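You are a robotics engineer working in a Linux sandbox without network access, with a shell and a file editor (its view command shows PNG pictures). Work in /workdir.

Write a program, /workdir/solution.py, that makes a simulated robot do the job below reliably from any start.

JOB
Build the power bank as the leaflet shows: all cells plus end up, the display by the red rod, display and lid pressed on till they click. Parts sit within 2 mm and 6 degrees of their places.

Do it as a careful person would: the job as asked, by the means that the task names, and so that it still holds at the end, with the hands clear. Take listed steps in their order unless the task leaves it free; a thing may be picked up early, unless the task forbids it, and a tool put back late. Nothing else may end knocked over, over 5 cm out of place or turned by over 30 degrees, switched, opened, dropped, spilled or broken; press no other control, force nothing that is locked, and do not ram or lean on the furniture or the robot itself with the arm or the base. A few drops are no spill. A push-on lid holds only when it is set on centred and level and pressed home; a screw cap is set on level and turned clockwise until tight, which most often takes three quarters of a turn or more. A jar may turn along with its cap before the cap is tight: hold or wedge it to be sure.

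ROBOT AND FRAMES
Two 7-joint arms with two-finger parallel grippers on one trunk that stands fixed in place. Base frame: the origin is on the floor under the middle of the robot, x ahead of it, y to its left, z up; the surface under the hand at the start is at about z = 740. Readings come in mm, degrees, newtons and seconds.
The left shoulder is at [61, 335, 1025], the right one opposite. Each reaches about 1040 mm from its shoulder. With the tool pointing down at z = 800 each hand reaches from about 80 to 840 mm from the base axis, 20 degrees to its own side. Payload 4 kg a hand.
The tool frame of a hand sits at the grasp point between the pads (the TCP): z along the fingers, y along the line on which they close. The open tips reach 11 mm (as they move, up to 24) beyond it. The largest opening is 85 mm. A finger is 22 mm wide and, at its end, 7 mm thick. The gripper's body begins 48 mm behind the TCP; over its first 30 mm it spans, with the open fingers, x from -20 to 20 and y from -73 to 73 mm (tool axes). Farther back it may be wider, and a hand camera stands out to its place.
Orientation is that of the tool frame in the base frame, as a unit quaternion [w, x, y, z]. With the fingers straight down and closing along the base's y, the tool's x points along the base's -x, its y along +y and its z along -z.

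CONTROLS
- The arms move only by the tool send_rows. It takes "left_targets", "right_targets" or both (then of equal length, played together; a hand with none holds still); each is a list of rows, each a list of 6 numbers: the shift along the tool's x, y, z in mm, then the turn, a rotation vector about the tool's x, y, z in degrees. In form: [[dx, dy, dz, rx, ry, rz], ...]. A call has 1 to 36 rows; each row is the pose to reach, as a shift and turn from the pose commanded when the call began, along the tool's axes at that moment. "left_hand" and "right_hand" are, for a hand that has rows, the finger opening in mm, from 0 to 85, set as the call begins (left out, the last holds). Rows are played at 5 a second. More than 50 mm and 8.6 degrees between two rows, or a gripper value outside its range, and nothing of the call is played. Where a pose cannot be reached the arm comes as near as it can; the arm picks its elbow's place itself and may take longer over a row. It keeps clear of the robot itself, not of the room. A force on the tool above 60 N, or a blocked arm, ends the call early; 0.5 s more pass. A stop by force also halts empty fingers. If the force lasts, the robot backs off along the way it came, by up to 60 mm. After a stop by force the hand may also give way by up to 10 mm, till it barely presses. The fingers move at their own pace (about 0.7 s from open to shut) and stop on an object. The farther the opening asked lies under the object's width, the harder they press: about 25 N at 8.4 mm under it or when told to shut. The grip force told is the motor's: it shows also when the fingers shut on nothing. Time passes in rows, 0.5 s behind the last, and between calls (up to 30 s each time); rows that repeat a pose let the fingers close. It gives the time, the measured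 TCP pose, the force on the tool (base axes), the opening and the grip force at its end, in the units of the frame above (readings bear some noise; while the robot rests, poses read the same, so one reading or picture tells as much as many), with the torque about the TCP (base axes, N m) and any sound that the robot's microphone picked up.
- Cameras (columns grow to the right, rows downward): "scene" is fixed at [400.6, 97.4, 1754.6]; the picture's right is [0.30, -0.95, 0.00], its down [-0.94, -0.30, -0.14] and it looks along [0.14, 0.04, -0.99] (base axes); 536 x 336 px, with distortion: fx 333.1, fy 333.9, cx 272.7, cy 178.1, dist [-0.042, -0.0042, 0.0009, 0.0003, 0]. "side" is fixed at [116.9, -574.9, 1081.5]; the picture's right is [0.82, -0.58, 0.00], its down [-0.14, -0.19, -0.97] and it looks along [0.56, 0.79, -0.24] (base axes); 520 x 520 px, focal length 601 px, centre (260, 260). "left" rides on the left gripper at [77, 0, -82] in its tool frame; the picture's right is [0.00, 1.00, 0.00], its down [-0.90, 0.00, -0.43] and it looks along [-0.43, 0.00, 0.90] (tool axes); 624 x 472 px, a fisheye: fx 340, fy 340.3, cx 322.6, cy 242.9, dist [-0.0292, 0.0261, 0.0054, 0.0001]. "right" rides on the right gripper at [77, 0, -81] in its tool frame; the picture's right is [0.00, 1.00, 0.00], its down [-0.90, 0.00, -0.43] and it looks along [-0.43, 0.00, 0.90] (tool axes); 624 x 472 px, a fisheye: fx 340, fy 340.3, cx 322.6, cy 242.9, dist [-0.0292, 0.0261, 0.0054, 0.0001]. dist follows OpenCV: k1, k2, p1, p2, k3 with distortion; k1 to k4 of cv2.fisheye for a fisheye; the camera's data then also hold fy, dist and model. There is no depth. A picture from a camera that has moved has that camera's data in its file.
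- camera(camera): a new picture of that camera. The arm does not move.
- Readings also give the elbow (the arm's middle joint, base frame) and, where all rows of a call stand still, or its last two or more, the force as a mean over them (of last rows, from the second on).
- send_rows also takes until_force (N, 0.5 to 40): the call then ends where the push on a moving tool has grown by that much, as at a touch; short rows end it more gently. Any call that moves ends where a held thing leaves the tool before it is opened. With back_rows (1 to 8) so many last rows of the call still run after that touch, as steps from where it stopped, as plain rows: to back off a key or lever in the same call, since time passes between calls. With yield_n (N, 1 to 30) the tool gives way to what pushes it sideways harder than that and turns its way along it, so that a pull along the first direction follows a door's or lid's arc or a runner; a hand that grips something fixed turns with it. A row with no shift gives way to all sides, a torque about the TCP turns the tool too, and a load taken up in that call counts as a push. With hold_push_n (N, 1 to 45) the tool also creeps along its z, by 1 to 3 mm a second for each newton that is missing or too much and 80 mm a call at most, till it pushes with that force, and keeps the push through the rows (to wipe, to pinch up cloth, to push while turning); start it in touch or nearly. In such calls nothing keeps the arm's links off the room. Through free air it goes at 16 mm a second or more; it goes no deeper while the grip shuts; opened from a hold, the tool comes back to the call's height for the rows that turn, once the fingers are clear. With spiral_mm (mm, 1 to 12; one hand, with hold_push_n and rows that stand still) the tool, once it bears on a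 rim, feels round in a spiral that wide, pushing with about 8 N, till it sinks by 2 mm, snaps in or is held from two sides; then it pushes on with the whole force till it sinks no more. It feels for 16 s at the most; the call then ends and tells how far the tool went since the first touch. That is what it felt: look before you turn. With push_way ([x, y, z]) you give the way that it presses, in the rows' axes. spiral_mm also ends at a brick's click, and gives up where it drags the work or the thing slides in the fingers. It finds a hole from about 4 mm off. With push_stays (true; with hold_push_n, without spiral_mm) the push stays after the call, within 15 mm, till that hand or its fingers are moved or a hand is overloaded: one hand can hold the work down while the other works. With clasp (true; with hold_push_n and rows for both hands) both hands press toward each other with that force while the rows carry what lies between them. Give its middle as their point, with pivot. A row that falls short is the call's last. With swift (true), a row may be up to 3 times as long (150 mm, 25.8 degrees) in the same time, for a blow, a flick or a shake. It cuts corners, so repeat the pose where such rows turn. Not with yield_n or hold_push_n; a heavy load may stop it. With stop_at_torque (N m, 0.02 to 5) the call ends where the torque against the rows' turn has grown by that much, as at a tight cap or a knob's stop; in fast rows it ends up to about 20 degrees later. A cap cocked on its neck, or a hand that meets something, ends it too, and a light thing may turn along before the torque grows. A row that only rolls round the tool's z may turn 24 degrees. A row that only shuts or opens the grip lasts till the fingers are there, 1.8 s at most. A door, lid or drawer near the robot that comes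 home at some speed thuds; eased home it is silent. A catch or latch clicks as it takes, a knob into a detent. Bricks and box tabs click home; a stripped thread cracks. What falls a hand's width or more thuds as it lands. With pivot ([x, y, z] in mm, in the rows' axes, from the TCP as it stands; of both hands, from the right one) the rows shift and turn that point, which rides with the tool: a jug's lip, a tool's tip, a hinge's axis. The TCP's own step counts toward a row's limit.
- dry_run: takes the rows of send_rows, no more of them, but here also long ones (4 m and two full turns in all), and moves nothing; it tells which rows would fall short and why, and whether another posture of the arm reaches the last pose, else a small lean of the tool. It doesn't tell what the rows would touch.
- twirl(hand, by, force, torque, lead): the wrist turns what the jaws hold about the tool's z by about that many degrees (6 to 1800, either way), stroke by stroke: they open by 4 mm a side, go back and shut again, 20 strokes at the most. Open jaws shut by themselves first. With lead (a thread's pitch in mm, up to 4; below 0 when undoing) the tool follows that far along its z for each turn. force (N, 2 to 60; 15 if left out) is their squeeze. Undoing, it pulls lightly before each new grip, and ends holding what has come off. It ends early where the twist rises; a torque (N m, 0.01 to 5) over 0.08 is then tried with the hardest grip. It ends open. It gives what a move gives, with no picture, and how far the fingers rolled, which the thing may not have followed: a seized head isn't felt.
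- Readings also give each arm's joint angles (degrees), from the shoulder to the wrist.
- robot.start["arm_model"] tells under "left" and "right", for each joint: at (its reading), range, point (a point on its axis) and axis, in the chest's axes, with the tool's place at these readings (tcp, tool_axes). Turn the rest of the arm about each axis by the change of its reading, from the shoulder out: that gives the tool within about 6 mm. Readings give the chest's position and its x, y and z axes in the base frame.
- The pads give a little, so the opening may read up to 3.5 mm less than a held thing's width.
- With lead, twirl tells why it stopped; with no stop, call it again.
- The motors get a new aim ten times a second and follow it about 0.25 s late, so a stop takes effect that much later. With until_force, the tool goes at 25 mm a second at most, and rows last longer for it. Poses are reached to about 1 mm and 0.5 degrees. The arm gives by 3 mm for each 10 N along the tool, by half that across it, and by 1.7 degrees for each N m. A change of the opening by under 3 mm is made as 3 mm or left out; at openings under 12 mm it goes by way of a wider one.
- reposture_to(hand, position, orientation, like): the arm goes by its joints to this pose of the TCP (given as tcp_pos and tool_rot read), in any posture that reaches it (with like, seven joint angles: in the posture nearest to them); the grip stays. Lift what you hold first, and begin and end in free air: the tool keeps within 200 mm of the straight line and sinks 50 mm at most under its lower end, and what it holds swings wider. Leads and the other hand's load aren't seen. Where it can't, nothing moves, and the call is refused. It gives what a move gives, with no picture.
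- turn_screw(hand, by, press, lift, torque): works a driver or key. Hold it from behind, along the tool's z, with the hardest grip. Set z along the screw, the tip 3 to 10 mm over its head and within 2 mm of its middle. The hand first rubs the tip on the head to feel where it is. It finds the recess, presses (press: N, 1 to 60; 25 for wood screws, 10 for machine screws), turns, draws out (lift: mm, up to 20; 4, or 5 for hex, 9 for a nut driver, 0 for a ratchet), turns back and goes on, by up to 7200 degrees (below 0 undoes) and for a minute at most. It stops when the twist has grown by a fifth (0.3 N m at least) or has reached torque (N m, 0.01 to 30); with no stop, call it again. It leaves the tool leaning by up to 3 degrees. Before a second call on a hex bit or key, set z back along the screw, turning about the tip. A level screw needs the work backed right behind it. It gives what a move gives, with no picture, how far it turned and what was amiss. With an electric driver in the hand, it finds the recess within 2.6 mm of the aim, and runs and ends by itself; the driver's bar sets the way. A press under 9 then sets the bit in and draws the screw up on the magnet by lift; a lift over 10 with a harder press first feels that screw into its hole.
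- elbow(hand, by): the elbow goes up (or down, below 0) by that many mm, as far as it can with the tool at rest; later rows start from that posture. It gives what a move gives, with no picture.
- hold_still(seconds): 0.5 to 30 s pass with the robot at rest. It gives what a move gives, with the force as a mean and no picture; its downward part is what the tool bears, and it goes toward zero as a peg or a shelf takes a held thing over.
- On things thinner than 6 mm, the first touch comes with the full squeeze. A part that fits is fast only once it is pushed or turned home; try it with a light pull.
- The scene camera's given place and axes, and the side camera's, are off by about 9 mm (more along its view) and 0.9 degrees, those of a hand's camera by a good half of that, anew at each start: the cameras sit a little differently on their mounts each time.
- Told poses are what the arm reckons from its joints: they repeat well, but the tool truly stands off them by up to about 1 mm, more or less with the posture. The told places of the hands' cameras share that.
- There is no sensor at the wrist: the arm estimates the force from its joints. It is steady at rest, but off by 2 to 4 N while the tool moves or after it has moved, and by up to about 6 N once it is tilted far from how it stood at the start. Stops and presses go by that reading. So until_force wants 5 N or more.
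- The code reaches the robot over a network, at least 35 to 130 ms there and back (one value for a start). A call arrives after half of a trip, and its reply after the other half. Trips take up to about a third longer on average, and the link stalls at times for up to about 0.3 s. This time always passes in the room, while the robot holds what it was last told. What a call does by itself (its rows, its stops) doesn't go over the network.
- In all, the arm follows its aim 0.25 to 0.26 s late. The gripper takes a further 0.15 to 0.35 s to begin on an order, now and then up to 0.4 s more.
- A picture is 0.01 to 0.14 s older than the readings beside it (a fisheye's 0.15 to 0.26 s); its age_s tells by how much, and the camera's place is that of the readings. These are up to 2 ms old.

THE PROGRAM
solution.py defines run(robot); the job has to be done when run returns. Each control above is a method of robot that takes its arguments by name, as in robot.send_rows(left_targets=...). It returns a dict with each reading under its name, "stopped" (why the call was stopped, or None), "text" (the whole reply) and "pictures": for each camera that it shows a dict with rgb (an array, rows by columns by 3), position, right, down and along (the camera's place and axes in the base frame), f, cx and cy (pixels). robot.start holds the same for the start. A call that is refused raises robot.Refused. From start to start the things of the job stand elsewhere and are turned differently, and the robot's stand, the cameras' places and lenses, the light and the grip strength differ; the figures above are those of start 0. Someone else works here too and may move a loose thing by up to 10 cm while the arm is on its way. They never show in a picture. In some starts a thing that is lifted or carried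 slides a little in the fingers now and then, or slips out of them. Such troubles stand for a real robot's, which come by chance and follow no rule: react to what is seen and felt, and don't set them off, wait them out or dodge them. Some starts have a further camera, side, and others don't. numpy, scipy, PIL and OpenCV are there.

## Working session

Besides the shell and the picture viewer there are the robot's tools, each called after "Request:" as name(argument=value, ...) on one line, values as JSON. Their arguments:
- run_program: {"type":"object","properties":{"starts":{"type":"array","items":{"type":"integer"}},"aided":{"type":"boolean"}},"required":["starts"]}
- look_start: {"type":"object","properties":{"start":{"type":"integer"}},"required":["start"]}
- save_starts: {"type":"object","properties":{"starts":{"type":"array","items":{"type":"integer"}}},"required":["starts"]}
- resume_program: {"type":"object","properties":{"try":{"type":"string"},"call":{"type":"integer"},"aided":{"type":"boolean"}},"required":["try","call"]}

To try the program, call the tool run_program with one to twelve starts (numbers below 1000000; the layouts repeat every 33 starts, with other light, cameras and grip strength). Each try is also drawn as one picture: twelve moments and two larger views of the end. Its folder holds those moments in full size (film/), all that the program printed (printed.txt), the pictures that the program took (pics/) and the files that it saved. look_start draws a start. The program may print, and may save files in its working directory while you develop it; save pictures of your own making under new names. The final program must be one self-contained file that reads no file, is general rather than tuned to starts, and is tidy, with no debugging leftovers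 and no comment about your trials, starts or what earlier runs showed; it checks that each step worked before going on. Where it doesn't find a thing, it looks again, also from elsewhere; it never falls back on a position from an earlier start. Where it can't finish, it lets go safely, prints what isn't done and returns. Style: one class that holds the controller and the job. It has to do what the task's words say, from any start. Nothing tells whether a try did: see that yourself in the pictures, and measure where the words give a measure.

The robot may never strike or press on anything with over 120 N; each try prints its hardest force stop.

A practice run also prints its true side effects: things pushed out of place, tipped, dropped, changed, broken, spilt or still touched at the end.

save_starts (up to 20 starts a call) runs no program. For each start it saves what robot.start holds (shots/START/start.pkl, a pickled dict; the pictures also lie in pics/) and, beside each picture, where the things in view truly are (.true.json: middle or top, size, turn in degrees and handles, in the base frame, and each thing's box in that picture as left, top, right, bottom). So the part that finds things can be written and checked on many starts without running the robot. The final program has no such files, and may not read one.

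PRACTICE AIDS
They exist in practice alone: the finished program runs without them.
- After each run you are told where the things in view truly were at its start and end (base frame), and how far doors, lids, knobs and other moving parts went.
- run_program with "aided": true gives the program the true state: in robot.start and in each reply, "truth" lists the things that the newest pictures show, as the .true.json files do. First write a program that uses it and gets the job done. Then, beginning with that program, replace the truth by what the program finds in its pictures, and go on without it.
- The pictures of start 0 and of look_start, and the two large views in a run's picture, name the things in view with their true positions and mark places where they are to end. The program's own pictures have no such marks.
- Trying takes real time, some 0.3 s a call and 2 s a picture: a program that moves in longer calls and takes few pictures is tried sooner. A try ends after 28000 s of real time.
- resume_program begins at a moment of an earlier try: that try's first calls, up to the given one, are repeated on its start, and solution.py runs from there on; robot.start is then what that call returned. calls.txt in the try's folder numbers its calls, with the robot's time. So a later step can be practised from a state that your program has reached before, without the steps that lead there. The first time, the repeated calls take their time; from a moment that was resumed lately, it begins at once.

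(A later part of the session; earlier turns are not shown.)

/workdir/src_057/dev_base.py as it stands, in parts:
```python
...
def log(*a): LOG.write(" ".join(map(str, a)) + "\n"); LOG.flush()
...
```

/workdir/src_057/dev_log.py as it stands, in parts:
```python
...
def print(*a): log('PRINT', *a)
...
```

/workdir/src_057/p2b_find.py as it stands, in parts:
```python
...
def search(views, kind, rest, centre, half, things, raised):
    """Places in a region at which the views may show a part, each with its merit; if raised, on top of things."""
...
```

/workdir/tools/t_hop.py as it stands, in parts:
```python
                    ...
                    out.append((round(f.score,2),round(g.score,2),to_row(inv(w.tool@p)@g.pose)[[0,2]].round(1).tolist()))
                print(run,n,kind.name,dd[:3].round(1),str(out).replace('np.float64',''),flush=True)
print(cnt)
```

```bash
cd /workdir; grep -n -vE "^(    fit|  view|    (cell|grey|sleeve|control|white|button|lid|display))" runs/057_start512/log.txt | sed 's/np.float64//g' | cut -c1-210 | sed -n 28,130p
```

```text
171:STOCK 10s
185:    spring board True [214.14 100.93  -4.82   1.    -0.53  26.51] sc 0.76 st 0.10 m 1.20
186:PLAN 0 spring board call 141 ('SHOVE', 'spring board', 'left', array([97.98,  2.16,  0.  ]), array([138.75,  87.55,  18.67,  91.26, -26.51, 179.41])) 16s
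192:  REVIEW spring board True [213.88 100.69  -4.36   0.93  -0.68  26.08] sc 0.73 st 0.04
193:  mv l call 146 t 286 [138.28  88.03  39.81  91.1 ] e [ 0.1  -0.13  0.81] 9   F [0.6, -1.1, 0.5] o 0.0  load None
194:  mv l call 147 t 287 [137.98  87.63  18.61  91.1 ] e [-0.13 -0.43  0.37] 9   F [0.1, -0.2, 0.3] o 0.0  load None
195:  mv l call 148 t 293 [228.88  89.11  22.01  91.17] e [ 0.9  -7.47 -3.  ] 8 STOP  F [0.5, -0.9, -1.1] o 0.0  load None
196:  mv l call 149 t 294 [223.48  89.81  22.41  91.2 ] e [ 0.91 -0.38  0.  ]    F [-0.4, -0.8, 0.5] o 0.0  load None
199:STOCK 6s
213:    spring board True [216.86  99.84  -5.66  -0.19   0.02  26.66] sc 0.76 st 0.04 m 1.43
214:PLAN 0 spring board call 156 ('SHOVE', 'spring board', 'right', array([98.  , -0.34, -0.  ]), array([ 141.45,   94.23,   24.5 ,   89.81,   -6.66, -179.98])) 15s
215:  mv r call 158 t 336 [140.75  93.49 136.35  89.73] e [-0.62 -0.7  -1.1 ]    F [-0.9, 0.1, 0.6] o 85.3  load None
220:  REVIEW spring board True [217.09  99.53  -5.82  -0.09  -0.36  25.78] sc 0.71 st 0.04
221:  mv r call 162 t 344 [141.65  94.59  37.15  89.74] e [0.33 0.15 0.14] 9   F [0.4, 0.5, 0.1] o 0.0  load None
222:  mv r call 163 t 345 [141.25  94.49  24.05  89.74] e [ 0.25 -0.24 -0.1 ] 9   F [0.0, 1.0, 1.4] o 0.0  load None
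223:  mv r call 164 t 350 [239.65  94.33  24.55  89.74] e [ 0.47  0.16 -0.57] 8   F [0.2, 0.1, 0.5] o 0.0  load None
224:  mv r call 165 t 351 [234.45  94.93  24.75  89.74] e [ 0.6  -0.2  -0.14]    F [0.1, 2.2, -0.2] o 0.0  load None
227:STOCK 3s
241:    spring board True [217.97  98.9   -6.39  -0.16   0.46  25.64] sc 0.80 st 0.03 m 1.37
242:PLAN 0 spring board call 172 ('SHOVE', 'spring board', 'right', array([98.  , -0.65, -0.  ]), array([ 142.81,   93.78,   24.45,   89.8 ,   -5.64, -179.53])) 20s
247:  REVIEW spring board True [218.2   99.17  -5.45   0.08  -0.16  25.57] sc 0.74 st 0.04
248:  mv r call 177 t 398 [142.85  93.39  37.15  89.97] e [-0.4   0.12  0.18] 9   F [0.3, 1.3, 0.5] o 0.0  load None
249:  mv r call 178 t 399 [142.55  93.09  24.65  90.09] e [-0.67 -0.18 -0.14] 9   F [-0.1, 0.6, 1.9] o 0.0  load None
250:  mv r call 179 t 404 [240.55  92.93  24.65  90.08] e [-0.19 -0.18 -0.1 ] 8   F [-0.8, 1.2, 0.7] o 0.0  load None
251:  mv r call 180 t 405 [235.45  92.83  24.15  89.97] e [-0.18 -0.1   0.48]    F [-0.1, 0.2, 0.5] o 0.0  load None
254:STOCK 3s
268:    spring board True [218.19  98.46  -5.58  -0.1   -0.05  25.5 ] sc 0.83 st 0.03 m 1.40
269:PLAN 0 spring board call 187 ('SHOVE', 'spring board', 'right', array([98.  , -0.12, -0.  ]), array([142.75,  86.96,  18.73,  89.93, -25.5 , 179.94])) 17s
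274:  REVIEW spring board True [218.38  98.56  -5.55  -0.18  -0.27  24.62] sc 0.78 st 0.02
275:  mv r call 192 t 449 [142.54  87.89  38.55  90.11] e [ 0.24 -0.29  0.33] 9   F [-0.9, 1.2, 1.1] o 0.0  load None
276:  mv r call 193 t 450 [142.74  87.39  18.15  90.11] e [-0.34 -0.09  0.4 ] 9   F [-1.1, 0.3, -0.6] o 0.0  load None
277:  mv r call 194 t 456 [240.04  87.13  20.25  90.11] e [ 0.4  -0.77 -1.58] 8   F [-1.9, 3.0, 3.5] o 0.0  load None
278:  mv r call 195 t 457 [236.84  86.83  20.55  90.02] e [-0.15  1.8  -0.4 ]    F [-0.9, -0.8, 2.8] o 0.0  load None
281:STOCK 2s
295:    spring board True [220.73  98.72  -5.8    0.01  -0.05  25.5 ] sc 0.82 st 0.03 m 1.40
296:PLAN 0 spring board call 202 ('SHOVE', 'spring board', 'right', array([98.  ,  0.05,  0.  ]), array([145.3 ,  93.46,  24.38,  90.01,  -5.5 , 179.95])) 9s
301:  REVIEW spring board True [220.42  98.89  -5.31   0.12  -0.15  25.24] sc 0.74 st 0.04
302:  mv r call 207 t 492 [144.55  93.09  37.15  90.2 ] e [-0.54 -0.4   0.23] 9   F [0.8, 1.7, 0.0] o 0.0  load None
303:  mv r call 208 t 493 [144.55  93.29  24.85  90.2 ] e [-0.31 -0.4  -0.12] 9   F [-0.4, 0.3, 0.6] o 0.0  load None
304:  mv r call 209 t 498 [242.35  94.13  25.05  90.2 ] e [ 0.49 -0.6  -0.25] 8   F [1.0, 1.3, 1.1] o 0.0  load None
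305:  mv r call 210 t 499 [236.85  93.73  24.45  90.2 ] e [-0.45 -0.5   0.56]    F [-0.2, 0.3, 0.3] o 0.0  load None
308:STOCK 3s
322:    spring board True [220.56  98.69  -6.55  -0.23   0.47  25.01] sc 0.78 st 0.03 m 1.38
323:PLAN 0 spring board call 217 ('SHOVE', 'spring board', 'right', array([98.  , -0.76, -0.  ]), array([ 145.32,   87.56,   18.55,   89.55,  -25.01, -179.48])) 17s
328:  REVIEW spring board True [220.7   98.45  -5.83  -0.11  -0.42  25.59] sc 0.79 st 0.03
329:  mv r call 222 t 543 [145.34  87.09  38.75  89.92] e [0.17 0.24 0.03] 9   F [-1.6, 1.1, -0.4] o 0.0  load None
330:  mv r call 223 t 545 [145.34  87.09  17.75  89.92] e [0.05 0.24 0.29] 9   F [-1.1, 0.0, 0.9] o 0.0  load None
331:  mv r call 224 t 549 [213.94  85.74  20.05  89.95] e [  0.56 -29.14  -2.25] 8 STOP  F [-3.0, 0.8, 2.7] o 0.0  load None
332:  mv r call 225 t 550 [209.94  85.95  20.05  90.01] e [0.15 1.   0.08]    F [-3.7, -0.9, 4.3] o 0.0  load None
333:  mv r call 226 t 551 [206.84  86.45 135.25  90.02] e [-0.08 -2.62  1.5 ]    F [0.0, 0.6, 0.4] o 0.0  load None
334:  mv r call 227 t 555 [279.34  78.5  142.15  34.01] e [-1.77 -1.38  1.3 ]    F [-0.5, 1.4, -0.3] o 85.3  load None
336:  mv r call 230 t 561 [344.45  94.36 141.55 174.12] e [ 0.91 -0.13  1.9 ]    F [-0.2, 0.2, 0.3] o 85.3  load None
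338:STOCK 2s
352:    spring board True [221.24  98.68  -6.24  -0.15   0.36  25.57] sc 0.80 st 0.03 m 1.37
353:PLAN 0 spring board call 232 ('SHOVE', 'spring board', 'right', array([98.  , -0.54, -0.  ]), array([ 146.02,   93.58,   24.47,   89.82,   -5.57, -179.64])) 10s
354:  mv r call 233 t 577 [144.55  93.69 134.85  89.93] e [ 0.07 -1.47  0.39]    F [0.1, 1.4, 0.8] o 85.3  load None
359:  REVIEW spring board True [221.33  99.14  -5.2    0.01  -0.29  25.85] sc 0.71 st 0.03
360:  mv r call 237 t 585 [145.25  93.19  37.25  90.09] e [-0.57 -0.53  0.51] 9   F [-0.6, 1.6, 0.8] o 0.0  load None
361:  mv r call 238 t 586 [145.45  93.79  24.15  90.08] e [ 0.04 -0.33  0.48] 9   F [-1.0, 1.0, 1.6] o 0.0  load None
362:  mv r call 239 t 592 [243.55  93.03  24.05  90.08] e [-0.19 -0.23  0.56] 8   F [-0.2, 1.7, 1.1] o 0.0  load None
363:  mv r call 240 t 593 [238.05  93.53  24.05  90.08] e [ 0.47 -0.5   0.05]    F [-0.6, -0.1, 3.3] o 0.0  load None
366:STOCK 3s
380:    spring board True [221.38  98.73  -5.77  -0.09   0.08  25.65] sc 0.82 st 0.04 m 1.40
381:PLAN 0 spring board call 247 ('SHOVE', 'spring board', 'right', array([98.  , -0.22, -0.  ]), array([ 145.99,   87.16,   18.69,   89.87,  -25.65, -179.92])) 13s
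386:  REVIEW spring board True [221.3   98.68  -5.68   0.21  -0.71  24.71] sc 0.80 st 0.02
387:  mv r call 252 t 633 [145.34  86.69  38.65  90.52] e [-0.58 -0.3   0.26] 9   F [-0.4, -0.2, 1.5] o 0.0  load None
388:  mv r call 253 t 634 [145.74  86.99  17.25  90.52] e [-0.39  0.1   0.56] 9   F [0.1, 1.6, 0.6] o 0.0  load None
389:  mv r call 254 t 640 [243.14  86.73  17.95  90.56] e [-0.13 -0.5  -0.1 ] 8   F [-1.7, 4.0, 2.1] o 0.0  load None
390:  mv r call 255 t 640 [240.84  86.63  17.85  90.52] e [-0.17  2.7   0.06]    F [-1.3, -1.4, 2.2] o 0.0  load None
393:STOCK 3s
407:    spring board True [307.12  92.16  -7.68 177.68  -5.38   1.81] sc 0.73 st 0.03 m 1.38
408:PLAN 0 spring board call 262 ('spring board', 'right', (1, 0, 0, 0), 0, 'cost 1.1', 'direct') 0s
409:  mv r call 264 t 662 [308.75  92.98 134.75  -2.4 ] e [-0.81 -0.08  0.69]    F [0.5, 0.0, 0.6] o 84.7  load None
415:  REVIEW spring board True [307.02  91.8   -7.29 177.75  -5.     1.34] sc 0.71 st 0.03
416:  mv r call 268 t 670 [309.25  92.08  37.75  -2.38] e [-0.02  0.23  0.63] 9   F [0.4, 1.6, 0.7] o 27.3  load None
419:  mv r call 271 t 673 [309.25  92.68  18.65  -2.38] e [-0.07 -0.36  0.25] 9   F [-1.3, 1.5, 3.0] o 27.3  load None
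420:  mv r call 272 t 674 [308.95  92.08  19.05  -2.45] e [-0.38  0.26 -0.11]    F [-0.5, 1.2, 0.8] o 12.5  load None
421:  mv r call 273 t 675 [308.85  92.18  19.05  -2.05] e [-0.49  0.17 -0.11]    F [0.1, 1.4, 0.8] o 12.5  load None
426:  HAND spring board [-0.08 -0.13  0.36 -0.1  -0.3   0.02] 
431:  HAND spring board [-0.   -0.02 -0.32 -0.04 -0.16  0.05] 
433:  mv r call 283 t 701 [  0.69   0.19  33.55 179.88] e [ 0.04 -0.04  0.95] 6   F [0.0, 1.3, 1.3] o 12.5  load [-0.07  0.15  7.19 -0.05 -0.05  0.1 ]
434:  LOWER spring board ((1.0),) True
435:  mv r call 284 t 702 [  0.79   0.09  34.85 179.88] e [-0.05 -0.13 -0.35]    F [-0.6, 1.1, 0.8] o 22.0  load None
436:  mv r call 287 t 707 [  1.09  -0.42 134.45 179.88] e [-0.29 -0.53 -0.08]    F [1.5, 1.9, -0.4] o 85.3  load None
443:  SEATED spring board True
444:PLAN 1 grey holder call 289 ('grey holder', 'left', (0, -18, 0, 0), 0, 'cost 2.5', 'direct') 0s
448:  REVIEW grey holder True [-214.67   69.75  -10.8    -0.02   -0.02   -0.12] sc 0.86 st 0.02
449:  mv l call 295 t 723 [-196.92   69.69   41.31    0.15] e [-0.25  0.12  0.17] 9   F [0.0, -0.5, 1.4] o 37.7  load None
452:  mv l call 298 t 726 [-196.12   69.89   18.11    0.15] e [ 0.55 -0.08  0.25] 9   F [0.5, -0.9, 0.2] o 37.7  load None
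453:  mv l call 299 t 727 [-196.42   69.59   18.51   -0.33] e [ 0.25  0.22 -0.15]    F [-0.1, -1.2, 1.5] o 24.1  load None
454:  mv l call 300 t 728 [-196.62   69.39   18.41   -0.17] e [ 0.05  0.42 -0.05]    F [-0.1, 1.4, 0.4] o 24.1  load None
459:  HAND grey holder [ 0.13 -0.15  1.02  0.02 -0.32 -0.29] 
471:  HAND grey holder [-0.67  0.07 -2.71 -0.02  4.33  0.15] 
473:  mv l call 309 t 750 [-19.34   0.25  35.61 179.99] e [-0.6   0.43 -1.67] 6   F [-0.6, 0.5, 3.5] o 24.1  load [ 0.41  0.18  6.08 -0.15 -0.2   0.02]
474:  LOWER grey holder ((1.0),) True
475:  mv l call 310 t 751 [-19.54   0.15  33.71 179.99] e [-0.26  0.33  0.22]    F [0.2, -0.6, 2.0] o 34.5  load None
476:  mv l call 313 t 755 [-20.04   0.05 135.21 179.99] e [ 0.21  0.09 -0.13]    F [-1.0, -0.8, -0.8] o 85.3  load None
483:  SEATED grey holder True
484:PLAN 2 cell call 315 ('cell', 'left', (0, 0, 0, 0), 0, 'cost 0.0', 'direct') 0s
488:  REVIEW cell True [118.04 -46.97 -10.53  -0.    -0.02  -0.04] sc 0.75 st 0.01
489:  mv l call 320 t 766 [117.85 -46.97  88.51 105.05] e [-0.   -0.17  0.2 ] 9   F [1.5, -0.1, 0.3] o 32.5  load None
492:  mv l call 323 t 769 [117.85 -46.87  49.21 105.05] e [ 0.09 -0.14 -0.34] 9   F [-0.2, 0.8, -0.6] o 32.5  load None
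493:  mv l call 324 t 771 [117.85 -46.97  49.21 105.05] e [-0.   -0.17 -0.34]    F [0.1, 0.7, -0.5] o 18.0  load None
```

```bash
cd /workdir; cat src/p4_job.py src/p5_exec.py
```

```text
    # ------------------------------------------------------------ planning

    def surroundings(self, parts):
        return [body for part in parts + self.built for body in bodies(part)] + FIXTURES

    def obstacles(self, parts):
        return solids(self.surroundings(parts))

    def taking(self, part, hand, hold, things, margin=1):
        """The plan to take a part with a hand in one way, or None if that can't be done."""
        tool, lead = (part.pose @ hold.twin @ pose for pose in (hold.approach, hold.lead))
        if tool[2, 2] > -0.55 or not all(self.reaches(hand, pose) for pose in (tool, shift(z=15) @ lead)):
            return None
        hands = (lead, hand_boxes(hold.opening)), (tool, hand_boxes(hold.width))
        gap = min(clearance(*boxes, things) for boxes in hands)
        if gap < margin or min(clearance(*boxes, GROUND_SOLIDS) for boxes in hands) < margin - 0.7:
            return None
        cost = hold.cost + max(0, 8 - gap) ** 2 / 6 + (lean(tool) / 20) ** 2 + 0.5 * (hand != self.hand)
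        cost += 5 * sum((np.abs(tool - old) < (0.3, 0.3, 0.3, 8)).all() for old in self.tried)
        return SimpleNamespace(part=part, hand=hand, hold=hold, cost=cost, moved=None, push=None)

    def placing(self, kind, hand, hold, pose, lift, things):
        """The pose, or its twin, to which a hand can bring a part that it holds in one way, or None.

        The part must be upright from lift above the pose on.
        """
        boxes = np.concatenate([hand_boxes(hold.width), hand_boxes(hold.width + 9)])
        for goal in (pose,) if kind.directed else (pose, pose @ frame(yaw=180)):
            tool = goal @ hold.tool
            if tool[2, 2] < -0.45 and all(self.reaches(hand, shift(z=z) @ tool) for z in (0, lift)):
                if min(clearance(tool, boxes, packed) for packed in (things, GROUND_SOLIDS)) > 0.2:
                    return goal
        return None

    def plan_direct(self, part, others):
        """The best plan to take a part from among the others straight to its seat, or None."""
        step = next(step for step in STEPS[len(self.built):] if step.kind is part.kind)
        things, best, goals = self.obstacles(others), None, {}
        release = shift(z=step.drop) @ step.pose
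        lift = max(step.entry + 10, 80) - release[2, 3]
        for hold, hand in itertools.product(holds(part.kind.name, True), self.arms):
            if best and hold.cost >= best.cost:
                break
            if (hand, hold.name) not in goals:
                goals[hand, hold.name] = self.placing(part.kind, hand, hold, release, lift, things)
            plan = goals[hand, hold.name] is not None and self.taking(part, hand, hold, things)
            if plan and (best is None or plan.cost < best.cost):
                best, plan.goal = plan, shift(z=-step.drop) @ goals[hand, hold.name]
        return best

    def free_spots(self, kind, rest, others):
        """Spots at which a part can be set down on the mat, the most open ones first."""
        things, box = self.obstacles(others), box_of(kind.body)
        spots = [frame((x, y, MAT), yaw) for y in (100, -72, 65, 135, 30, -30) for x in (0, -90, 90, -180, -260)
                 for yaw in range(0, 360 if kind.directed or not rest.upright else 180, 45)]
        gaps = [min(clearance(spot @ rest.pose, box[None], things), 60) for spot in spots]
        return [spot for gap, spot in sorted(zip(gaps, spots), key=lambda pair: -pair[0] // 15)
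                if gap > 15 and (ground_under(spot, rest.foot + 10)[1] == MAT).all()]

    def plan_detour(self, part, others, behind=None, lying=False):
        """The best plan to stand a part, or else to lay it, where it can be taken anew; or None.

        If another part is behind it, that one must be free to take afterwards.
        """
        kind, things, plans = part.kind, self.obstacles(others), []
        rest, bystanders = kind.rests[lying], without(others, behind)
        ways = wall_holds() if kind is SLEEVE and not part.rest.upright else holds(kind.name, False)
        takings = (self.taking(part, hand, hold, things) for hold, hand in itertools.product(ways, self.arms))
        takings = sorted(itertools.islice(filter(None, takings), 60), key=lambda plan: plan.cost)
        places = [placed(kind, rest, spot) for spot in self.free_spots(kind, rest, others)] if takings else []

        @functools.cache
        def onward_cost(number):
            onward = [(self.plan_detour if lying else self.plan_direct)(places[number], bystanders)]
            if behind and onward[0]:
                onward.append(self.plan_for(behind, bystanders + [places[number]]))
            return sum(plan.cost if plan else np.inf for plan in onward)

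        for plan, (number, moved) in itertools.product(takings, enumerate(places)):
            goal = self.placing(kind, plan.hand, plan.hold, release_pose(moved, plan.hold), 15, things)
            if goal is not None and onward_cost(number) < np.inf:
                cost = plan.cost + onward_cost(number) + 7
                plans.append(SimpleNamespace(**{**vars(plan), "cost": cost, "goal": goal, "moved": moved}))
            if len(plans) == (3 if lying else 12):
                break
        return cheapest(plans)

    def plan_shove(self, part, others):
        """The best plan to push a part with the shut fingers to where it can be taken, or None."""
        things, with_part = self.obstacles(others), self.obstacles(others + [part])
        core = (box_of(part.kind.body) + [[0.7], [-0.7]])[None]
        limits = [(packed, min(clearance(part.pose, core, packed), 0) - 0.5) for packed in (things, GROUND_SOLIDS)]
        for length in range(30, 181, 30):
            plans = []
            for turn in range(0, 360, 90):
                way = frame(yaw=heading(part.spot) + turn)[:3, 0] * length
                stages = [shift(*share * way) for share in np.linspace(0, 1, length // 15 + 1)[1:]]
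                if any(clearance(stage @ part.pose, core, packed) < limit
                       for stage in stages for packed, limit in limits):
                    continue
                moved = placed(part.kind, part.rest, stages[-1] @ part.spot)
                plan = cheapest(
                    self.taking(part, hand, hold, with_part) for hold in shoves(part, turn) for hand in self.arms
                    if all(self.taking(placed(part.kind, part.rest, stage @ part.spot), hand, hold, things)
                           for stage in stages))
                if plan and self.plan_for(moved, others):
                    plan.moved, plan.push = moved, way * (1 + 8 / length)
                    plans.append(plan)
            if plans:
                return cheapest(plans)
        return None

    def plan_for(self, part, others):
        """The best plan for a part that leaves the others where they are, or None."""
        plan = self.plan_direct(part, others)
        if not plan or plan.cost > 8:
            plan = cheapest([plan, self.plan_detour(part, others)])
        if not plan and part.kind.round and not part.rest.upright:
            plan = self.plan_detour(part, others, lying=True)
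        return plan

    def choose(self, step):
        """The next thing to do for a step: fit its part, move that part or one that is in the way, or push it free."""
        parts = [part for part in self.loose if part.kind is step.kind]
        plans = [self.plan_direct(part, without(self.loose, part)) for part in parts]
        if not any(plan and plan.cost < 8 for plan in plans):
            plans = [self.plan_for(part, without(self.loose, part)) for part in parts]
        if not any(plan and plan.cost < 14 for plan in plans):
            for part, other in itertools.product(parts, self.loose):
                if other is not part and norm(other.pose[:2, 3] - part.pose[:2, 3]) < 170:
                    freed = self.plan_for(part, without(without(self.loose, part), other))
                    if freed and all(freed.cost + 7 < plan.cost for plan in plans if plan):
                        plans.append(self.plan_detour(other, without(self.loose, other), part))
        return cheapest(plans) or cheapest(self.plan_shove(part, without(self.loose, part)) for part in parts)

    # ------------------------------------------------------------ handling

    def blockers(self, but=None):
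        """What may hide things from the camera: the cell rings and the parts, wherever they are."""
        parts = [(part.pose, part.kind) for part in without(self.loose + self.built, but)]
        if self.load:
            parts.append((self.tool @ self.load.pose, self.load.kind))
        return [(shift(), RING_BOXES)] + [(pose, box_of(kind.body) + [[-0.3], [0.3]]) for pose, kind in parts]

    def review(self, part):
        """Fits a loose part anew, from where the hand is or else from other sides; tells whether it is still there.

        Where it is gone, the pictures are searched for it.
        """
        self.loose, views = without(self.loose, part), []
        for twist in (None, 110, 250):
            views.append(self.view_from(part.spot[:3, 3], twist) if twist else self.look())
            found = examine(views[-1:], part.kind, part.rest, part.spot, self.surroundings(self.loose),
                            self.blockers(), part.views)
            if found.shows:
                vars(part).update(vars(found))
                self.loose.append(part)
                return True
            self.take_stock(views, part.spot[:2, 3], (180, 180))
            if not self.missing(part.kind):
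                break
        self.vacant.append(part)
        return False

    def refit_load(self, view, along, down, pitch, shifts, blockers=()):
        """Finds how the load sits in the fingers, by about so much off one of the shifts, the likeliest first;
        tells whether it shows there."""
        load = self.load
        pivot = apply(inv(load.pose), (0, 0, tip_length(load.hold.width) - 3))
        spread = (along, 0.3, down, 0.5 + abs(load.hold.roll) / 2, pitch, 0.5)
        fits = [fit([view], load.kind.model, shift(*way) @ view.tool @ load.pose, spread,
                    blockers=blockers, pivot=pivot) for way in shifts]
        found = fits[np.argmax([other.score - rank / 120 for rank, other in enumerate(fits)])]
        if found.score > 0.3:
            load.pose = inv(view.tool) @ found.pose
        return found.score > 0.3

    def check_load(self, view):
        body = self.load.kind.body
        slides = np.outer(np.arange(0, min(body.high + 5, 29), 2.5), (0, 0, -1))
        return self.refit_load(view, 0.3 if body.half[0] < 20 else 1, 1.5, 1.5, slides)

    def approach(self, plan):
        """Brings the fingers to just above a part; returns False instead if it lies otherwise than the plan had it."""
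        part, hold = plan.part, plan.hold
        self.use(plan.hand)
        planned = part.pose @ hold.twin @ hold.lead
        self.travel(self.raised(planned @ shift(z=-80 * (lean(planned) > 35))), grip=85)
        if not self.review(part):
            return False
        lead = part.pose @ hold.twin @ hold.lead
        if np.abs(to_row(inv(planned) @ lead)).max() > 8 or not self.taking(
                part, self.hand, hold, self.obstacles(without(self.loose, part)), 0.3):
            return False
        self.tried.append(part.pose @ hold.twin @ hold.approach)
        self.travel(self.raised(lead), grip=hold.opening)
        if self.feel(self.raised(lead, top_of(part) + 10), 9):
            raise RuntimeError(f"the fingers met something above the {part.kind.name}")
        return True

    def go_beside(self, part, goal):
        if self.feel(goal, 9) and norm(self.tool[:3, 3] - goal[:3, 3]) > 2.5:
            raise RuntimeError(f"the fingers met something beside the {part.kind.name}")

    def shove(self, plan):
        """Pushes a part along the bench."""
        tool = plan.part.pose @ plan.hold.approach
        self.loose = without(self.loose, plan.part)
        self.go_beside(plan.part, tool)
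        self.feel(shift(*plan.push) @ tool, 8, 4)
        self.move(shift(*-5 * plan.push / norm(plan.push)) @ self.tool)
        self.move(self.raised(self.arm.aim))
        place = plan.moved.spot[:3, 3]
        self.take_stock([self.view_from(place, twist) for twist in (110, 250)], place[:2], (180, 180))

    def take(self, plan):
        """Picks up the part under the fingers; returns False without it if it does not show there."""
        part, hold, name = plan.part, plan.hold, plan.part.kind.name
        lead, tool = (part.pose @ hold.twin @ pose for pose in (hold.lead, hold.approach))
        view, blockers = self.look(), self.blockers(part)
        near = fit([view], part.kind.model, part.pose, (1, 1, 0.5, 0.5, 0.5, 0.7), blockers=blockers)
        if (near.score < 0.3 or norm(near.pose[:3, 3] - part.pose[:3, 3]) > 2.5
                or looks_reversed([view], part.kind, near.pose, blockers)):
            self.review(part)
            return False
        self.loose = without(self.loose, part)
        for goal in (lead, tool) if hold.swings else (tool,):
            self.go_beside(part, goal)
        self.move(grip=max(hold.width - 2, 0))
        self.move(grip=0)
        if not -3 < self.opening - hold.width < (15 if hold.swings else 2):
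            raise RuntimeError(f"the fingers missed the {name}")
        dx, _, dz = (inv(self.tool) @ tool)[:3, 3]
        self.load = SimpleNamespace(kind=part.kind, hold=hold, pose=shift(dx, 0, dz) @ inv(hold.tool))
        hops = np.outer((0, -1, 1), tool[:3, 0])
        if not (hold.swings or self.refit_load(self.look(), 0.7, 0.5, 0.5, hops, blockers)):
            self.let_go()
            return False
        self.move(shift(z=70 if hold.swings else 15) @ self.arm.aim, step=4 if hold.swings else 8)
        return True

    def way_over(self, things, *corners):
        """Poses by way of level corners, raised no more than the things ask, with room for the load to sag."""
        load, heights = self.load, []
        riders = (shift(), hand_boxes(load.hold.width)), (load.pose, np.array(list(map(box_of, load.kind.solids))))
        path = [corners[0], *[pose for ends in zip(corners, corners[1:]) for pose in self.between(*ends, 20)]]
        for pose in path:
            pose = self.raised(pose, 0)
            while pose[2, 3] < 200 and any(clearance(pose @ rider, boxes, things) < 9 for rider, boxes in riders):
                pose = shift(z=6) @ pose
            heights.append(pose[2, 3] + SAG)
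        return [shift(z=height - pose[2, 3]) @ pose for pose, height in zip(path, maximum_filter1d(heights, 3))]

    def carry(self, goal):
        """Takes the load slowly to a pose, by the way that keeps it lowest and farthest from the bench's edge."""
        goal, things = self.carrying(goal), self.obstacles(self.loose)
        level = min(self.arm.aim[2, 3], goal[2, 3]) - SAG
        start, end = (shift(z=level - pose[2, 3]) @ pose for pose in (self.arm.aim, goal))
        line, (dx, dy, _) = self.between(start, end, 20), (end - start)[:3, 3]
        middle = frame((start + end)[:3, 3] / 2, np.degrees(np.arctan2(dy, dx)))
        vias = [shift(*apply(middle, (0, side, 0)) - turned[:3, 3]) @ turned
                for turned in (line[len(line) // 2], start, end) for side in (0, 60, -60, 130, -130)]

        def risk(way):
            _, y, z = np.array([(row @ self.load.pose)[:3, 3] for row in self.route([*way, goal], 13)]).T
            return np.sum((z - TABLE) ** 2 + np.minimum(y + 60, 0) ** 2)

        for way in sorted((self.way_over(things, start, via, end) for via in vias), key=risk):
            if all(self.reaches(self.hand, pose, REACH + 5) for pose in self.route(way, 24)):
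                return self.move(*way, goal, step=13)
        self.travel(goal)

    def carrying(self, pose):
        """The tool pose that brings the load to a pose."""
        return pose @ inv(self.load.pose)

    def let_go(self):
        """Opens the fingers a little and draws them up."""
        self.load = None
        self.move(grip=min(85, self.opening + 10))
        self.move(shift(z=25) @ self.arm.aim, step=13)
        self.move(self.raised(shift(z=25) @ self.arm.aim))

    def set_down(self, goal, moved):
        """Lets go of the load at a goal on the mat, where it comes to rest as the moved part."""
        self.carry(shift(z=30) @ goal)
        self.check_load(self.look())
        self.move(self.carrying(shift(z=30) @ goal))
        self.feel(self.carrying(shift(z=10) @ goal), 9)
        self.feel(self.carrying(shift(z=-1) @ goal), 6, 2)
        self.let_go()
        self.loose.append(moved)

    def stack_in(self, view, base=None):
        """Where a view shows the stack, going by the jig or by one of the parts built in."""
        jig = fit([view], JIG, shift(), (1, 1, 0.5, 0.1, 0.1, 0.4), (4, 3, 2, 2), self.blockers()).pose
        for step in self.built:
            if step.kind is base:
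                found = fit([view], base.model, jig @ step.pose, (0.7, 0.7, 0.5, 0.3, 0.3, 0.4), (4, 3, 2, 2),
                            self.blockers(step))
                return found.pose @ inv(step.pose) if found.score > 0.3 else jig
        return jig

    def lower(self, step, goal, side, nudges):
        """Lines the load up with its seat, seen from one side, and lowers it; tells whether it went home."""
        entry = step.entry - step.pose[2, 3]
        lift = max(step.entry + 9 + 0.15 * step.kind.body.high, 93) - step.pose[2, 3]
        self.carry(shift(0, side * step.aside, lift) @ goal)
        view, held = self.look(), self.load.pose
        if not self.check_load(view):
            return False
        if step.kind is BUTTON and norm((self.load.pose - held)[:3, 3]) > 1.5:
            # On so small a part, a slide down cannot be told from a shift to the side.
            raise RuntimeError("the button has shifted in the fingers")
        seat = self.stack_in(view, step.on) @ goal
        seat = frame(seat[:3, 3], heading(seat))

        def height():
            return (self.tool @ self.load.pose)[2, 3] - seat[2, 3] - step.drop

        def sinks(force, depth, *nudge):
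            if nudge:
                self.move(self.carrying(shift(*nudge, step.drop + height() + 3) @ seat), step=3)
            self.feel(self.carrying(shift(*nudge, z=step.drop - depth) @ seat), force, 1.5)
            if height() > 2:
                self.check_load(self.look())
            if height() > 2 or step.kind is not DISPLAY:
                return height() <= 2
            # The display would fall off the tips of its pins, so it is held until it clicks or the grip gives way.
            self.press()
            self.move(self.tool)
            return self.clicked or height() < -2

        self.move(self.carrying(shift(z=lift) @ seat), step=13)
        if lift < entry + 15 or not self.feel(self.carrying(shift(z=entry + 7) @ seat), 9):
            if sinks(6, 1.5) or sinks(8, 4) or any(sinks(8, 3, *nudge) for nudge in nudges):
                return True
        self.feel(self.raised(self.arm.aim), 15)
        return False

    def seen_seated(self, step):
        """Whether a picture from where the hand is shows the step's part in its seat."""
        self.move(grip=85)
        view = self.look()
        seat = self.stack_in(view) @ step.pose
        fits = {rise: fit([view], step.kind.model, shift(z=rise) @ seat, (0.6, 0.6, 1, 0.4, 0.3, 1),
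                          blockers=self.blockers(step)) for rise in (0, 3, 6, 9)}
        found = fits[max(fits, key=lambda rise: fits[rise].score - rise / 40)]
        off = to_row(inv(seat) @ found.pose)
        return found.score > 0.35 and norm(off[:2]) < 2 and abs(off[2]) < 2 and norm(off[3:]) < 3

    def button_seated(self, step, twist):
        """Whether a picture from above, at that twist, shows the button's outline and colour on its switch."""
        view = self.view_from(step.pose[:3, 3], twist, distance=80)
        seat = self.stack_in(view) @ step.pose
        found = fit([view], BUTTON.model, seat, (0.6, 0.6, 1, 0.4, 0.3, 1), blockers=self.blockers(step))
        return (found.score > 0.35 and norm((found.pose - seat)[:2, 3]) < 2
                and off_colour([view], BUTTON, found.pose) < BUTTON.mottle)

    def press(self, nudge=(0, 0)):
        """Pushes down without letting up, until just past a click or as hard as the stack bears.

        The push slants toward the shoulder as far as the arm gives the other way, and by the nudge.
        """
        slant = 0.14 * (nudge - frame(yaw=self.bearing(self.hand, self.tool[:3, 3]))[:2, 0])
        for _ in range(12):
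            clicked = self.clicked
            self.feel(shift(*slant, -2) @ self.arm.aim, 15, 1)
            if clicked or self.reading[self.hand + "_wrist_force"][2] > 24:
                break

    def felt_seated(self, step, nudge=(0, 0)):
        """Feels with the shut finger tips whether the step's part is home; one that must click is pressed on."""
        top = step.pose @ step.touch
        tool = min((pointing(top[:3, 3], heading(top) + turn) @ shift(z=-tip_length(0)) for turn in (0, 180)),
                   key=lambda tool: abs(self.twist(self.hand, tool) - 180))
        self.travel(self.raised(tool), grip=0)
        self.feel(shift(z=5) @ tool, 9)
        touched = self.feel(shift(z=-15) @ tool, 8, 1)
        if touched and step.clicks:
            self.press(nudge)
        height = self.tool[2, 3] - tool[2, 3]
        self.move(self.raised(shift(z=50) @ self.arm.aim))
        return self.clicked and height < 2 if step.clicks else abs(height) < 1.5

    def fit_in(self, step, goal):
        """Puts the load into its seat and makes sure of it."""
        name, over_seat = step.kind.name, self.carrying(goal)[:2, 3]
        near_side = np.copysign(1, self.tool[1, 3])
        self.clicked = False
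        try:
            if not any(self.lower(step, goal, side * near_side, wide * NUDGES)
                       for side, wide in ((1, 1), (-1, 2), (1, 1.4))):
                raise RuntimeError(f"the {name} does not go into its seat")
        except RuntimeError:
            # A part that slips out right above its seat may well have dropped into it.
            if self.load or norm(self.tool[:2, 3] - over_seat) > 8:
                raise
        if step.clicks:
            self.move(shift(z=1.2) @ self.tool)
        self.let_go()
        if step.clicks:
            home = any(self.felt_seated(step, nudge) for nudge in ((0, 0), *NUDGES, *2 * NUDGES))
        elif step.kind is BUTTON:
            home = any(self.button_seated(step, twist) for twist in (180, 110, 250))
        else:
            home = self.seen_seated(step) or self.felt_seated(step)
        if not home:
            raise RuntimeError(f"the {name} does not sit in its place")
        self.built.append(step)

    # ------------------------------------------------------------ the job

    def look_again(self, kind):
        """Takes stock anew: on the mat and, until a part of the kind shows, round it and from other sides."""
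        for twist, least in ((180, 0.8), (120, 0.6), (240, 0)):
            views = []
            for spots, *region in (ON_MAT, ROUND_MAT):
                for hand in sorted(self.arms, key=lambda hand: hand != self.hand):
                    views += self.survey(hand, spots, twist)
                self.confirm(views)
                self.take_stock(views, *region, least)
                if any(part.kind is kind for part in self.loose):
                    return

    def advance(self, step):
        """Makes one move toward a step."""
        if any(map(self.missing, KINDS.values())):
            self.look_again(step.kind)
        plan = self.choose(step)
        if not plan:
            self.vacant += [part for part in self.loose if part.kind is step.kind or part.score < 0.45]
            self.loose = []
            raise RuntimeError(f"there is no way to take the {step.kind.name}")
        if not self.approach(plan):
            return
        if plan.push is not None:
            self.shove(plan)
        elif self.take(plan):
            if plan.moved:
                self.set_down(plan.goal, plan.moved)
            else:
                self.fit_in(step, plan.goal)

    def free_hand(self):
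        """Sets down what the hand holds and draws it up."""
        if not self.load:
            return self.let_go()
        kind, hold, things = self.load.kind, self.load.hold, self.obstacles(self.loose)
        for rest in kind.rests[:2]:
            for spot in self.free_spots(kind, rest, self.loose):
                moved = placed(kind, rest, spot)
                goal = self.placing(kind, self.hand, hold, release_pose(moved, hold), 15, things)
                if goal is not None:
                    return self.set_down(goal, moved)
        raise RuntimeError(f"there is no room for the {kind.name}")

    def attempt(self, action, *arguments):
        """Tries an action; tells whether it went through."""
        try:
            action(*arguments)
        except (RuntimeError, self.robot.Refused) as error:
            print("Setback:", error)
            return False
        return True

    def complete(self, step):
        """Works at a step until it is done or has failed too often; tells whether it is done."""
        setbacks = 0
        for _ in range(14):
            if not self.attempt(self.advance, step):
                setbacks += 1
                if not any(self.attempt(self.free_hand) for _ in range(3)) or setbacks == 4:
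                    break
            if self.built and self.built[-1] is step:
                return True
        return False

    def build(self):
        if any(self.attempt(self.first_look) for _ in range(2)):
            all(self.complete(step) for step in STEPS)
            self.attempt(self.travel, self.arm.park)
        for step in STEPS[len(self.built):]:
            print("Not fitted:", step.kind.name)


def run(robot):
    PowerBankBuilder(robot).build()
```

```bash
cd /workdir; cat > /tmp/st.py <<'E'
import glob,re,collections
c=collections.Counter(); s=collections.defaultdict(list)
for f in sorted(glob.glob('/workdir/runs/0[3-5]*_start*/log.txt')):
    run=f.split('/')[-2]
    if int(run[:3])<36: continue
    last=None
    for l in open(f):
        if l.startswith('PLAN'):
            m=re.search(r"\('([a-z ]+)', '(left|right)', \((\d+), (-?[\d.]+), (-?\d+)",l)
            last=(m.group(1),m.group(3)) if m else None
            if last: c[last]+=1
        elif l.startswith('PRINT Setback') and last:
            s[last].append(run+':'+l[15:45].strip())
        elif l.startswith('TESTSLIP'): last=None
for k in sorted(c): print(k,c[k],len(s[k]), s[k] if k[0] in('spring board',) else '')
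E
python3 /tmp/st.py; cat src/p3_ctl.py
```

```text
('button', '0') 117 10 
('button', '1') 7 1 
('button', '2') 5 1 
('cell', '0') 767 45 
('cell', '1') 13 2 
('cell', '2') 47 4 
('cell', '3') 1 0 
('cell', '4') 8 0 
('control board', '0') 136 9 
('display', '0') 150 5 
('display', '1') 23 3 
('grey holder', '0') 123 2 
('lid', '0') 106 9 
('sleeve', '0') 122 2 
('sleeve', '50') 9 1 
('spring board', '0') 106 1 ['047_start482:the spring board slipped out o']
('spring board', '1') 18 6 ['038_start347:the spring board slipped out o', '041_start438:the spring board slipped out o', '041_start444:the left arm was stopped on it', '047_start479:the spring board slipped out o', '057_start512:the right arm was stopped on i', '057_start512:the spring board slipped out o']
('white holder', '0') 118 6 
('white holder', '1') 1 1 


class PowerBankBuilder:
    """The controller and the job. Once the jig is found, all poses count from it."""

    def __init__(self, robot):
        self.robot = robot
        self.reading = robot.start
        self.hand = "right"
        self.arms = {}
        for hand in ("left", "right"):
            shoulder = np.add(robot.start["arm_model"][hand]["point"][1], robot.start["chest position"])
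            self.arms[hand] = SimpleNamespace(
                shoulder=shoulder, origin=np.eye(4), mount=MOUNT, aim=self.told(hand), doubt=np.ones(6),
                park=pointing((330, 1.25 * shoulder[1], BENCH + 260), 180), posture=robot.start[hand + "_joint angles"])
        self.loose = []
        self.built = []
        self.vacant = []
        self.tried = []
        self.load = None
        self.clicked = False

    # ------------------------------------------------------------ the arms

    @property
    def arm(self):
        return self.arms[self.hand]

    @property
    def tool(self):
        return inv(self.arm.origin) @ self.told(self.hand)

    @property
    def opening(self):
        return self.reading[self.hand + "_opening"]

    def told(self, hand):
        w, x, y, z = self.reading[hand + "_tool_rot"]
        pose = shift(*self.reading[hand + "_tcp_pos"])
        pose[:3, :3] = Rotation.from_quat([x, y, z, w]).as_matrix()
        return pose

    def rebase(self, hand, origin):
        """Lets the hand's poses count from a new origin."""
        arm, back = self.arms[hand], inv(origin)
        arm.origin, arm.shoulder = arm.origin @ origin, apply(back, arm.shoulder)
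        arm.aim, arm.park = back @ arm.aim, back @ arm.park

    def bearing(self, hand, point):
        dx, dy, _ = point - self.arms[hand].shoulder
        return np.degrees(np.arctan2(dy, dx))

    def twist(self, hand, tool):
        """The tool's heading against the arm's; the wrist cannot turn through its stop."""
        stop = 25 if hand == "right" else -25
        return (heading(tool) - self.bearing(hand, apply(tool, (0, 0, -WRIST))) - stop) % 360 + stop

    def reaches(self, hand, tool, reach=REACH):
        """Whether the arm can take the pose, with its elbow up and its wrist well within range."""
        wrist = apply(tool, (0, 0, -WRIST)) - self.arms[hand].shoulder
        span = norm(wrist)
        if not (330 < span < reach and 35 < self.twist(hand, tool) < 325):
            return False
        rise = np.arcsin(wrist[2] / span) - np.arccos(
            (span ** 2 + FOREARM ** 2 - UPPER_ARM ** 2) / (2 * span * FOREARM))
        forearm = np.r_[np.cos(rise) * wrist[:2] / norm(wrist[:2]), np.sin(rise)]
        return 10 < np.degrees(np.arccos(forearm @ tool[:3, 2])) < 104

    def within_reach(self, tool, pivot):
        """The pose, leant about the pivot no more than the arm's length asks."""
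        axis = np.cross(tool[:3, 2], pivot - self.arm.shoulder)
        nudge = shift(*pivot) @ from_row(np.r_[0, 0, 0, 0.5 * axis / norm(axis)]) @ shift(*-pivot)
        for _ in range(90):
            if norm(apply(tool, (0, 0, -WRIST)) - self.arm.shoulder) < REACH + 3:
                break
            tool = nudge @ tool
        return tool

    def between(self, start, goal, step):
        """Poses from start to goal, a row apart."""
        first = heading(start)
        turn = self.twist(self.hand, goal) - self.twist(self.hand, start)
        turn += wrap(heading(goal) - first - turn)
        upright = frame(yaw=-first) @ start
        swing = to_row(frame(yaw=-first - turn) @ goal @ inv(upright)) * (0, 0, 0, 1, 1, 1)
        way = goal[:3, 3] - start[:3, 3]
        count = int(max(1, np.ceil(norm(way) / step), np.ceil(np.hypot(turn, norm(swing)) / 8)))
        poses = []
        for share in np.arange(1, count + 1) / count:
            pose = frame(yaw=first + share * turn) @ from_row(share * swing) @ upright
            pose[:3, 3] = start[:3, 3] + share * way
            poses.append(pose)
        return poses

    def play(self, path, **options):
        """Sends one call of rows; tells whether the arm was stopped on the way."""
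        arm = self.arm
        options[self.hand + "_targets"] = [to_row(inv(arm.aim) @ pose).tolist() for pose in path]
        self.reading = self.robot.send_rows(**options)
        self.clicked |= "snap" in str(self.reading.get("heard"))
        stopped = self.reading["stopped"]
        error = to_row(inv(path[-1]) @ self.tool)
        travel = norm(path[-1][:3, 3] - arm.aim[:3, 3])
        free = not stopped and "until_force" not in options and norm(to_row(inv(arm.aim) @ path[-1])) > 2
        short = free and max(norm(error[:3]) / 6, norm(error[3:]) / 3) > 1
        if stopped or short:
            arm.aim, arm.doubt = self.tool, np.ones(6)
        elif free and travel > 2:
            # Rows count from the pose last commanded, which shows only through noisy readings.
            doubt = arm.doubt + np.repeat([(travel / 300) ** 2, 0.01], 3)
            arm.doubt = doubt / (doubt + 1)
            arm.aim = path[-1] @ from_row(arm.doubt * error)
        else:
            arm.aim = path[-1]
        if self.load and (self.opening < self.load.hold.width - 4 or "left the tool" in str(stopped)):
            name, self.load = self.load.kind.name, None
            raise RuntimeError(f"the {name} slipped out of the fingers")
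        if short:
            self.regain_posture()
            raise RuntimeError(f"the {self.hand} arm fell short")
        return bool(stopped)

    def regain_posture(self):
        """Takes the arm by its joints to an upright pose in its usual posture."""
        place = self.tool[:3, 3]
        tool = self.raised(pointing(place, self.bearing(self.hand, place) + 180), CEILING + 60)
        tool = self.arm.origin @ self.within_reach(tool, tool[:3, 3])
        x, y, z, w = Rotation.from_matrix(tool[:3, :3]).as_quat()
        self.reading = self.robot.reposture_to(
            hand=self.hand, position=tool[:3, 3].tolist(), orientation=[w, x, y, z], like=self.arm.posture)
        self.arm.aim = self.tool

    def route(self, goals, step):
        """Rows from the present aim by way of the goals, all within the arm's reach."""
        path = [self.arm.aim]
        for start, goal in zip([self.arm.aim, *goals], goals):
            for pose in self.between(start, goal, step):
                path += self.between(path[-1], self.within_reach(pose, pose[:3, 3]), 49)
        return path[1:] or path

    def move(self, *goals, step=45, grip=None):
        """Takes the tool through free air by way of the goals."""
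        path = self.route(goals, step)
        path.append(path[-1])
        options = {} if grip is None else {self.hand + "_hand": float(grip)}
        for first in range(0, len(path), 24):
            if self.play(path[first:first + 24], **options):
                raise RuntimeError(f"the {self.hand} arm was stopped on its way")

    def feel(self, goal, force, step=45):
        """Goes toward the goal until the force grows; tells whether it did."""
        step = max(step, norm(goal[:3, 3] - self.arm.aim[:3, 3]) / 34)
        return self.play(self.route([goal], step), until_force=force)

    def raised(self, tool, height=CEILING):
        """The pose, raised until the hand and its load are above a height."""
        openings = self.load.hold.width if self.load else 0, 85
        boxes = [(tool, box) for opening in openings for box in hand_boxes(opening)]
        if self.load:
            boxes.append((tool @ self.load.pose, box_of(self.load.kind.body)))
        lowest = min(corners_of(pose, box)[:, 2].min() for pose, box in boxes)
        return shift(z=max(0, height - lowest)) @ tool

    def travel(self, goal, grip=None):
        """Up, across above everything on the bench, and down to the goal; upright if the wrist needs it."""
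        ends = self.raised(self.arm.aim), self.raised(goal)
        corners = ends
        if not all(self.reaches(self.hand, pose, REACH + 5) for pose in self.route(ends, 45)):
            corners = ends[0], *[self.raised(pointing(pose[:3, 3], heading(pose))) for pose in ends], ends[1]
        self.move(*corners, goal, grip=grip)

    def use(self, hand):
        """Parks the other hand."""
        if hand != self.hand:
            self.travel(self.arm.park)
            self.hand = hand

    # ------------------------------------------------------------ seeing

    def look(self):
        self.reading = self.robot.hold_still(seconds=0.5)
        picture = self.robot.camera(camera=self.hand)["pictures"][self.hand]
        left, _, right = np.linalg.svd(np.array([picture["right"], picture["down"], picture["along"]]).T)
        tool = self.told(self.hand)
        tool[:3, :3] = left @ right @ MOUNT[:3, :3].T
        tool = inv(self.arm.origin) @ tool
        return SimpleNamespace(
            tool=tool, camera=tool @ self.arm.mount, hand_boxes=hand_boxes(self.opening)[1:] + [[-1.2], [1.2]],
            lens=[picture["f"], picture["fy"], picture["cx"], picture["cy"], *picture["dist"]],
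            image=cv2.GaussianBlur(picture["rgb"].astype(np.float32), (0, 0), 0.6))

    def view_from(self, spot, twist=180, tilt=0, distance=150):
        """Takes a picture of a spot from above it."""
        spot = np.asarray(spot, float)
        tool = pointing(spot, self.bearing(self.hand, spot) + twist, tilt) @ shift(-35, 0, -distance)
        self.travel(self.raised(self.within_reach(tool, spot)), grip=85)
        return self.look()

    def jig_in(self, view, near, half):
        """The jig's pose as one view shows it, or None."""
        plan = overhead([view], near, half, 2)
        top = shape(*JIG_FRAME)
        for _, pose in peaks(plan, *scan(plan, top.points[:, :2], top.normals, range(0, 180, 3)), 3, 30):
            found = fit([view], top, pose, (8, 8, 15, 1.5, 1.5, 3), (6, 4, 3, 2, 2))
            found = fit([view], JIG, found.pose, (3, 3, 5, 1.5, 1.5, 1), (4, 3, 2, 2))
            reds = [tint_at([view], apply(found.pose, [(x, 0, z) for z in range(10, 70, 3)]))[0]
                    for x in (ROD, -ROD)]
            if found.score > 0.6 and abs(reds[0] - reds[1]) > 0.06:
                return found.pose @ frame(yaw=0 if reds[0] > reds[1] else 180)
        return None

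    def find_jig(self):
        """Looks over the bench until the jig shows, and counts from there."""
        for hand, arm in self.arms.items():
            self.rebase(hand, inv(arm.origin) @ shift(z=BENCH - TABLE))
        for hand, x, y in (("left", 600, 150), ("left", 600, 330), ("left", 450, 200),
                           ("right", 600, 0), ("right", 600, -300), ("right", 450, -200)):
            self.use(hand)
            jig = self.jig_in(self.view_from((x, y, 0), distance=220), (x, y, 0), (200, 280))
            if jig is not None:
                for name in self.arms:
                    self.rebase(name, frame((*jig[:2, 3], 0), heading(jig)))
                return
        raise RuntimeError("the jig was not found")

    def calibrate(self, views):
        """Finds how the camera sits on its mount from the jig and the fingers in the views."""
        sightings = [(view, self.jig_in(view, (0, 0, 0), (115, 55))) for view in views]
        sightings = [(view.tool, inv(view.camera) @ jig) for view, jig in sightings if jig is not None]
        if len(sightings) < 4:
            raise RuntimeError(f"the {self.hand} camera saw too little of the jig")
        tip = tip_length(self.opening)
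        pads = shape(*[slab(side * (self.opening / 2 + 3.5), 3.5, 11, 0.2, -37.5, 0, "tbs") for side in (-1, 1)])
        pads_pose, pads_seen = frame((0, 0, tip), 90), []

        def misfit(unknown):
            mount, back = MOUNT @ from_row(unknown[:6]), inv(frame(unknown[6:9], unknown[9]))
            return np.concatenate(
                [unknown / (6, 6, 6, 0.6, 0.6, 0.6, 50, 50, 1, 5)]
                + [to_row(back @ tool @ mount @ jig) / (0.5, 0.5, 0.7, 0.8, 0.4, 0.1) for tool, jig in sightings]
                + [(apply(mount, tips) - pads_pose[:3, 3]) / 0.1 for tips in pads_seen])

        unknown = least_squares(misfit, np.zeros(10), loss="soft_l1").x
        unknown = least_squares(misfit, unknown, loss="cauchy", f_scale=2).x
        mount = MOUNT @ from_row(unknown[:6])
        bare = [SimpleNamespace(**{**vars(view), "camera": mount, "hand_boxes": []}) for view in views]
        found = fit(bare, pads, pads_pose, (3, 3, 3, 0.01, 0.01, 0.01), (8, 5, 3, 2, 2))
        if found.score > 0.35:
            pads_seen.append(apply(inv(mount), found.pose[:3, 3]))
            unknown = least_squares(misfit, unknown, loss="soft_l1", f_scale=2).x
            unknown = least_squares(misfit, unknown, loss="cauchy", f_scale=2).x
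        self.arm.mount, jig = MOUNT @ from_row(unknown[:6]), frame(unknown[6:9], unknown[9])
        self.rebase(self.hand, jig)
        for view in views:
            view.tool = inv(jig) @ view.tool
            view.camera = view.tool @ self.arm.mount

    def survey(self, hand, spots, twist=180):
        """Pictures of the hand's half of a region."""
        self.use(hand)
        side = 1 if hand == "right" else -1
        return [self.view_from((side * x, y, 0), twist, distance=205) for x, y in spots]

    def first_look(self):
        """Calibrates both cameras and finds the parts."""
        self.find_jig()
        views, (spots, *region) = [], ON_MAT
        for hand in self.arms:
            self.use(hand)
            own = [self.view_from((0, 0, 0), twist, tilt)
                   for twist, tilt in ((180, -15), (100, -15), (100, 15), (260, 15), (260, -15))]
            views += self.survey(hand, spots)
            self.calibrate(own + views[-len(spots):])
        self.take_stock(views, *region)

    def missing(self, kind):
        """How many parts of a kind are neither built in nor known to lie on the bench."""
        return sum(step.kind is kind for step in STEPS[len(self.built):]) - sum(
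            part.kind is kind for part in self.loose)

    def accept(self, findings, least):
        """Takes the best findings of missing parts for true, down to a least merit."""
        for part in findings:
            part.merit -= 0.4 * sum(other.kind is part.kind and norm(other.pose[:3, 3] - part.pose[:3, 3]) < 10
                                    for other in self.vacant)
        for part in sorted(findings, key=lambda part: -part.merit):
            if (part.merit > least and self.missing(part.kind)
                    and not any(overlap(part, bodies(other)) for other in self.loose)):
                self.loose.append(part)

    def take_stock(self, views, centre, half, least=0.8):
        """Searches a region of the views for missing parts: as they usually rest, toppled, and on other things."""
        def sweep(ways, raised=False):
            things = self.surroundings(self.loose)
            self.accept([part for kind, rest in ways if self.missing(kind)
                         for part in search(views, kind, rest, centre, half, things, raised)], least)

        usual = [(kind, kind.rests[0]) for kind in KINDS.values()] + [(BUTTON, BUTTON.rests[1])]
        sweep(usual)
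        if self.missing(CELL):
            cells = [part for part in self.loose + self.built if part.kind is CELL]
            self.accept(search_slanted(views, centre, half, self.surroundings(self.loose), cells), least)
        sweep([(SLEEVE, SLEEVE.rests[1])])
        sweep(usual, raised=True)

    def confirm(self, views):
        """Forgets the loose parts that the views do not clearly show where they were."""
        known, self.loose = self.loose, []
        for part in known:
            near = nearest_views(views, part.spot[:3, 3])
            found = examine(near, part.kind, part.rest, part.spot, self.surroundings(without(known, part)),
                            earlier=part.views)
            if found.shows and found.score > 0.45:
                self.loose.append(found)
```

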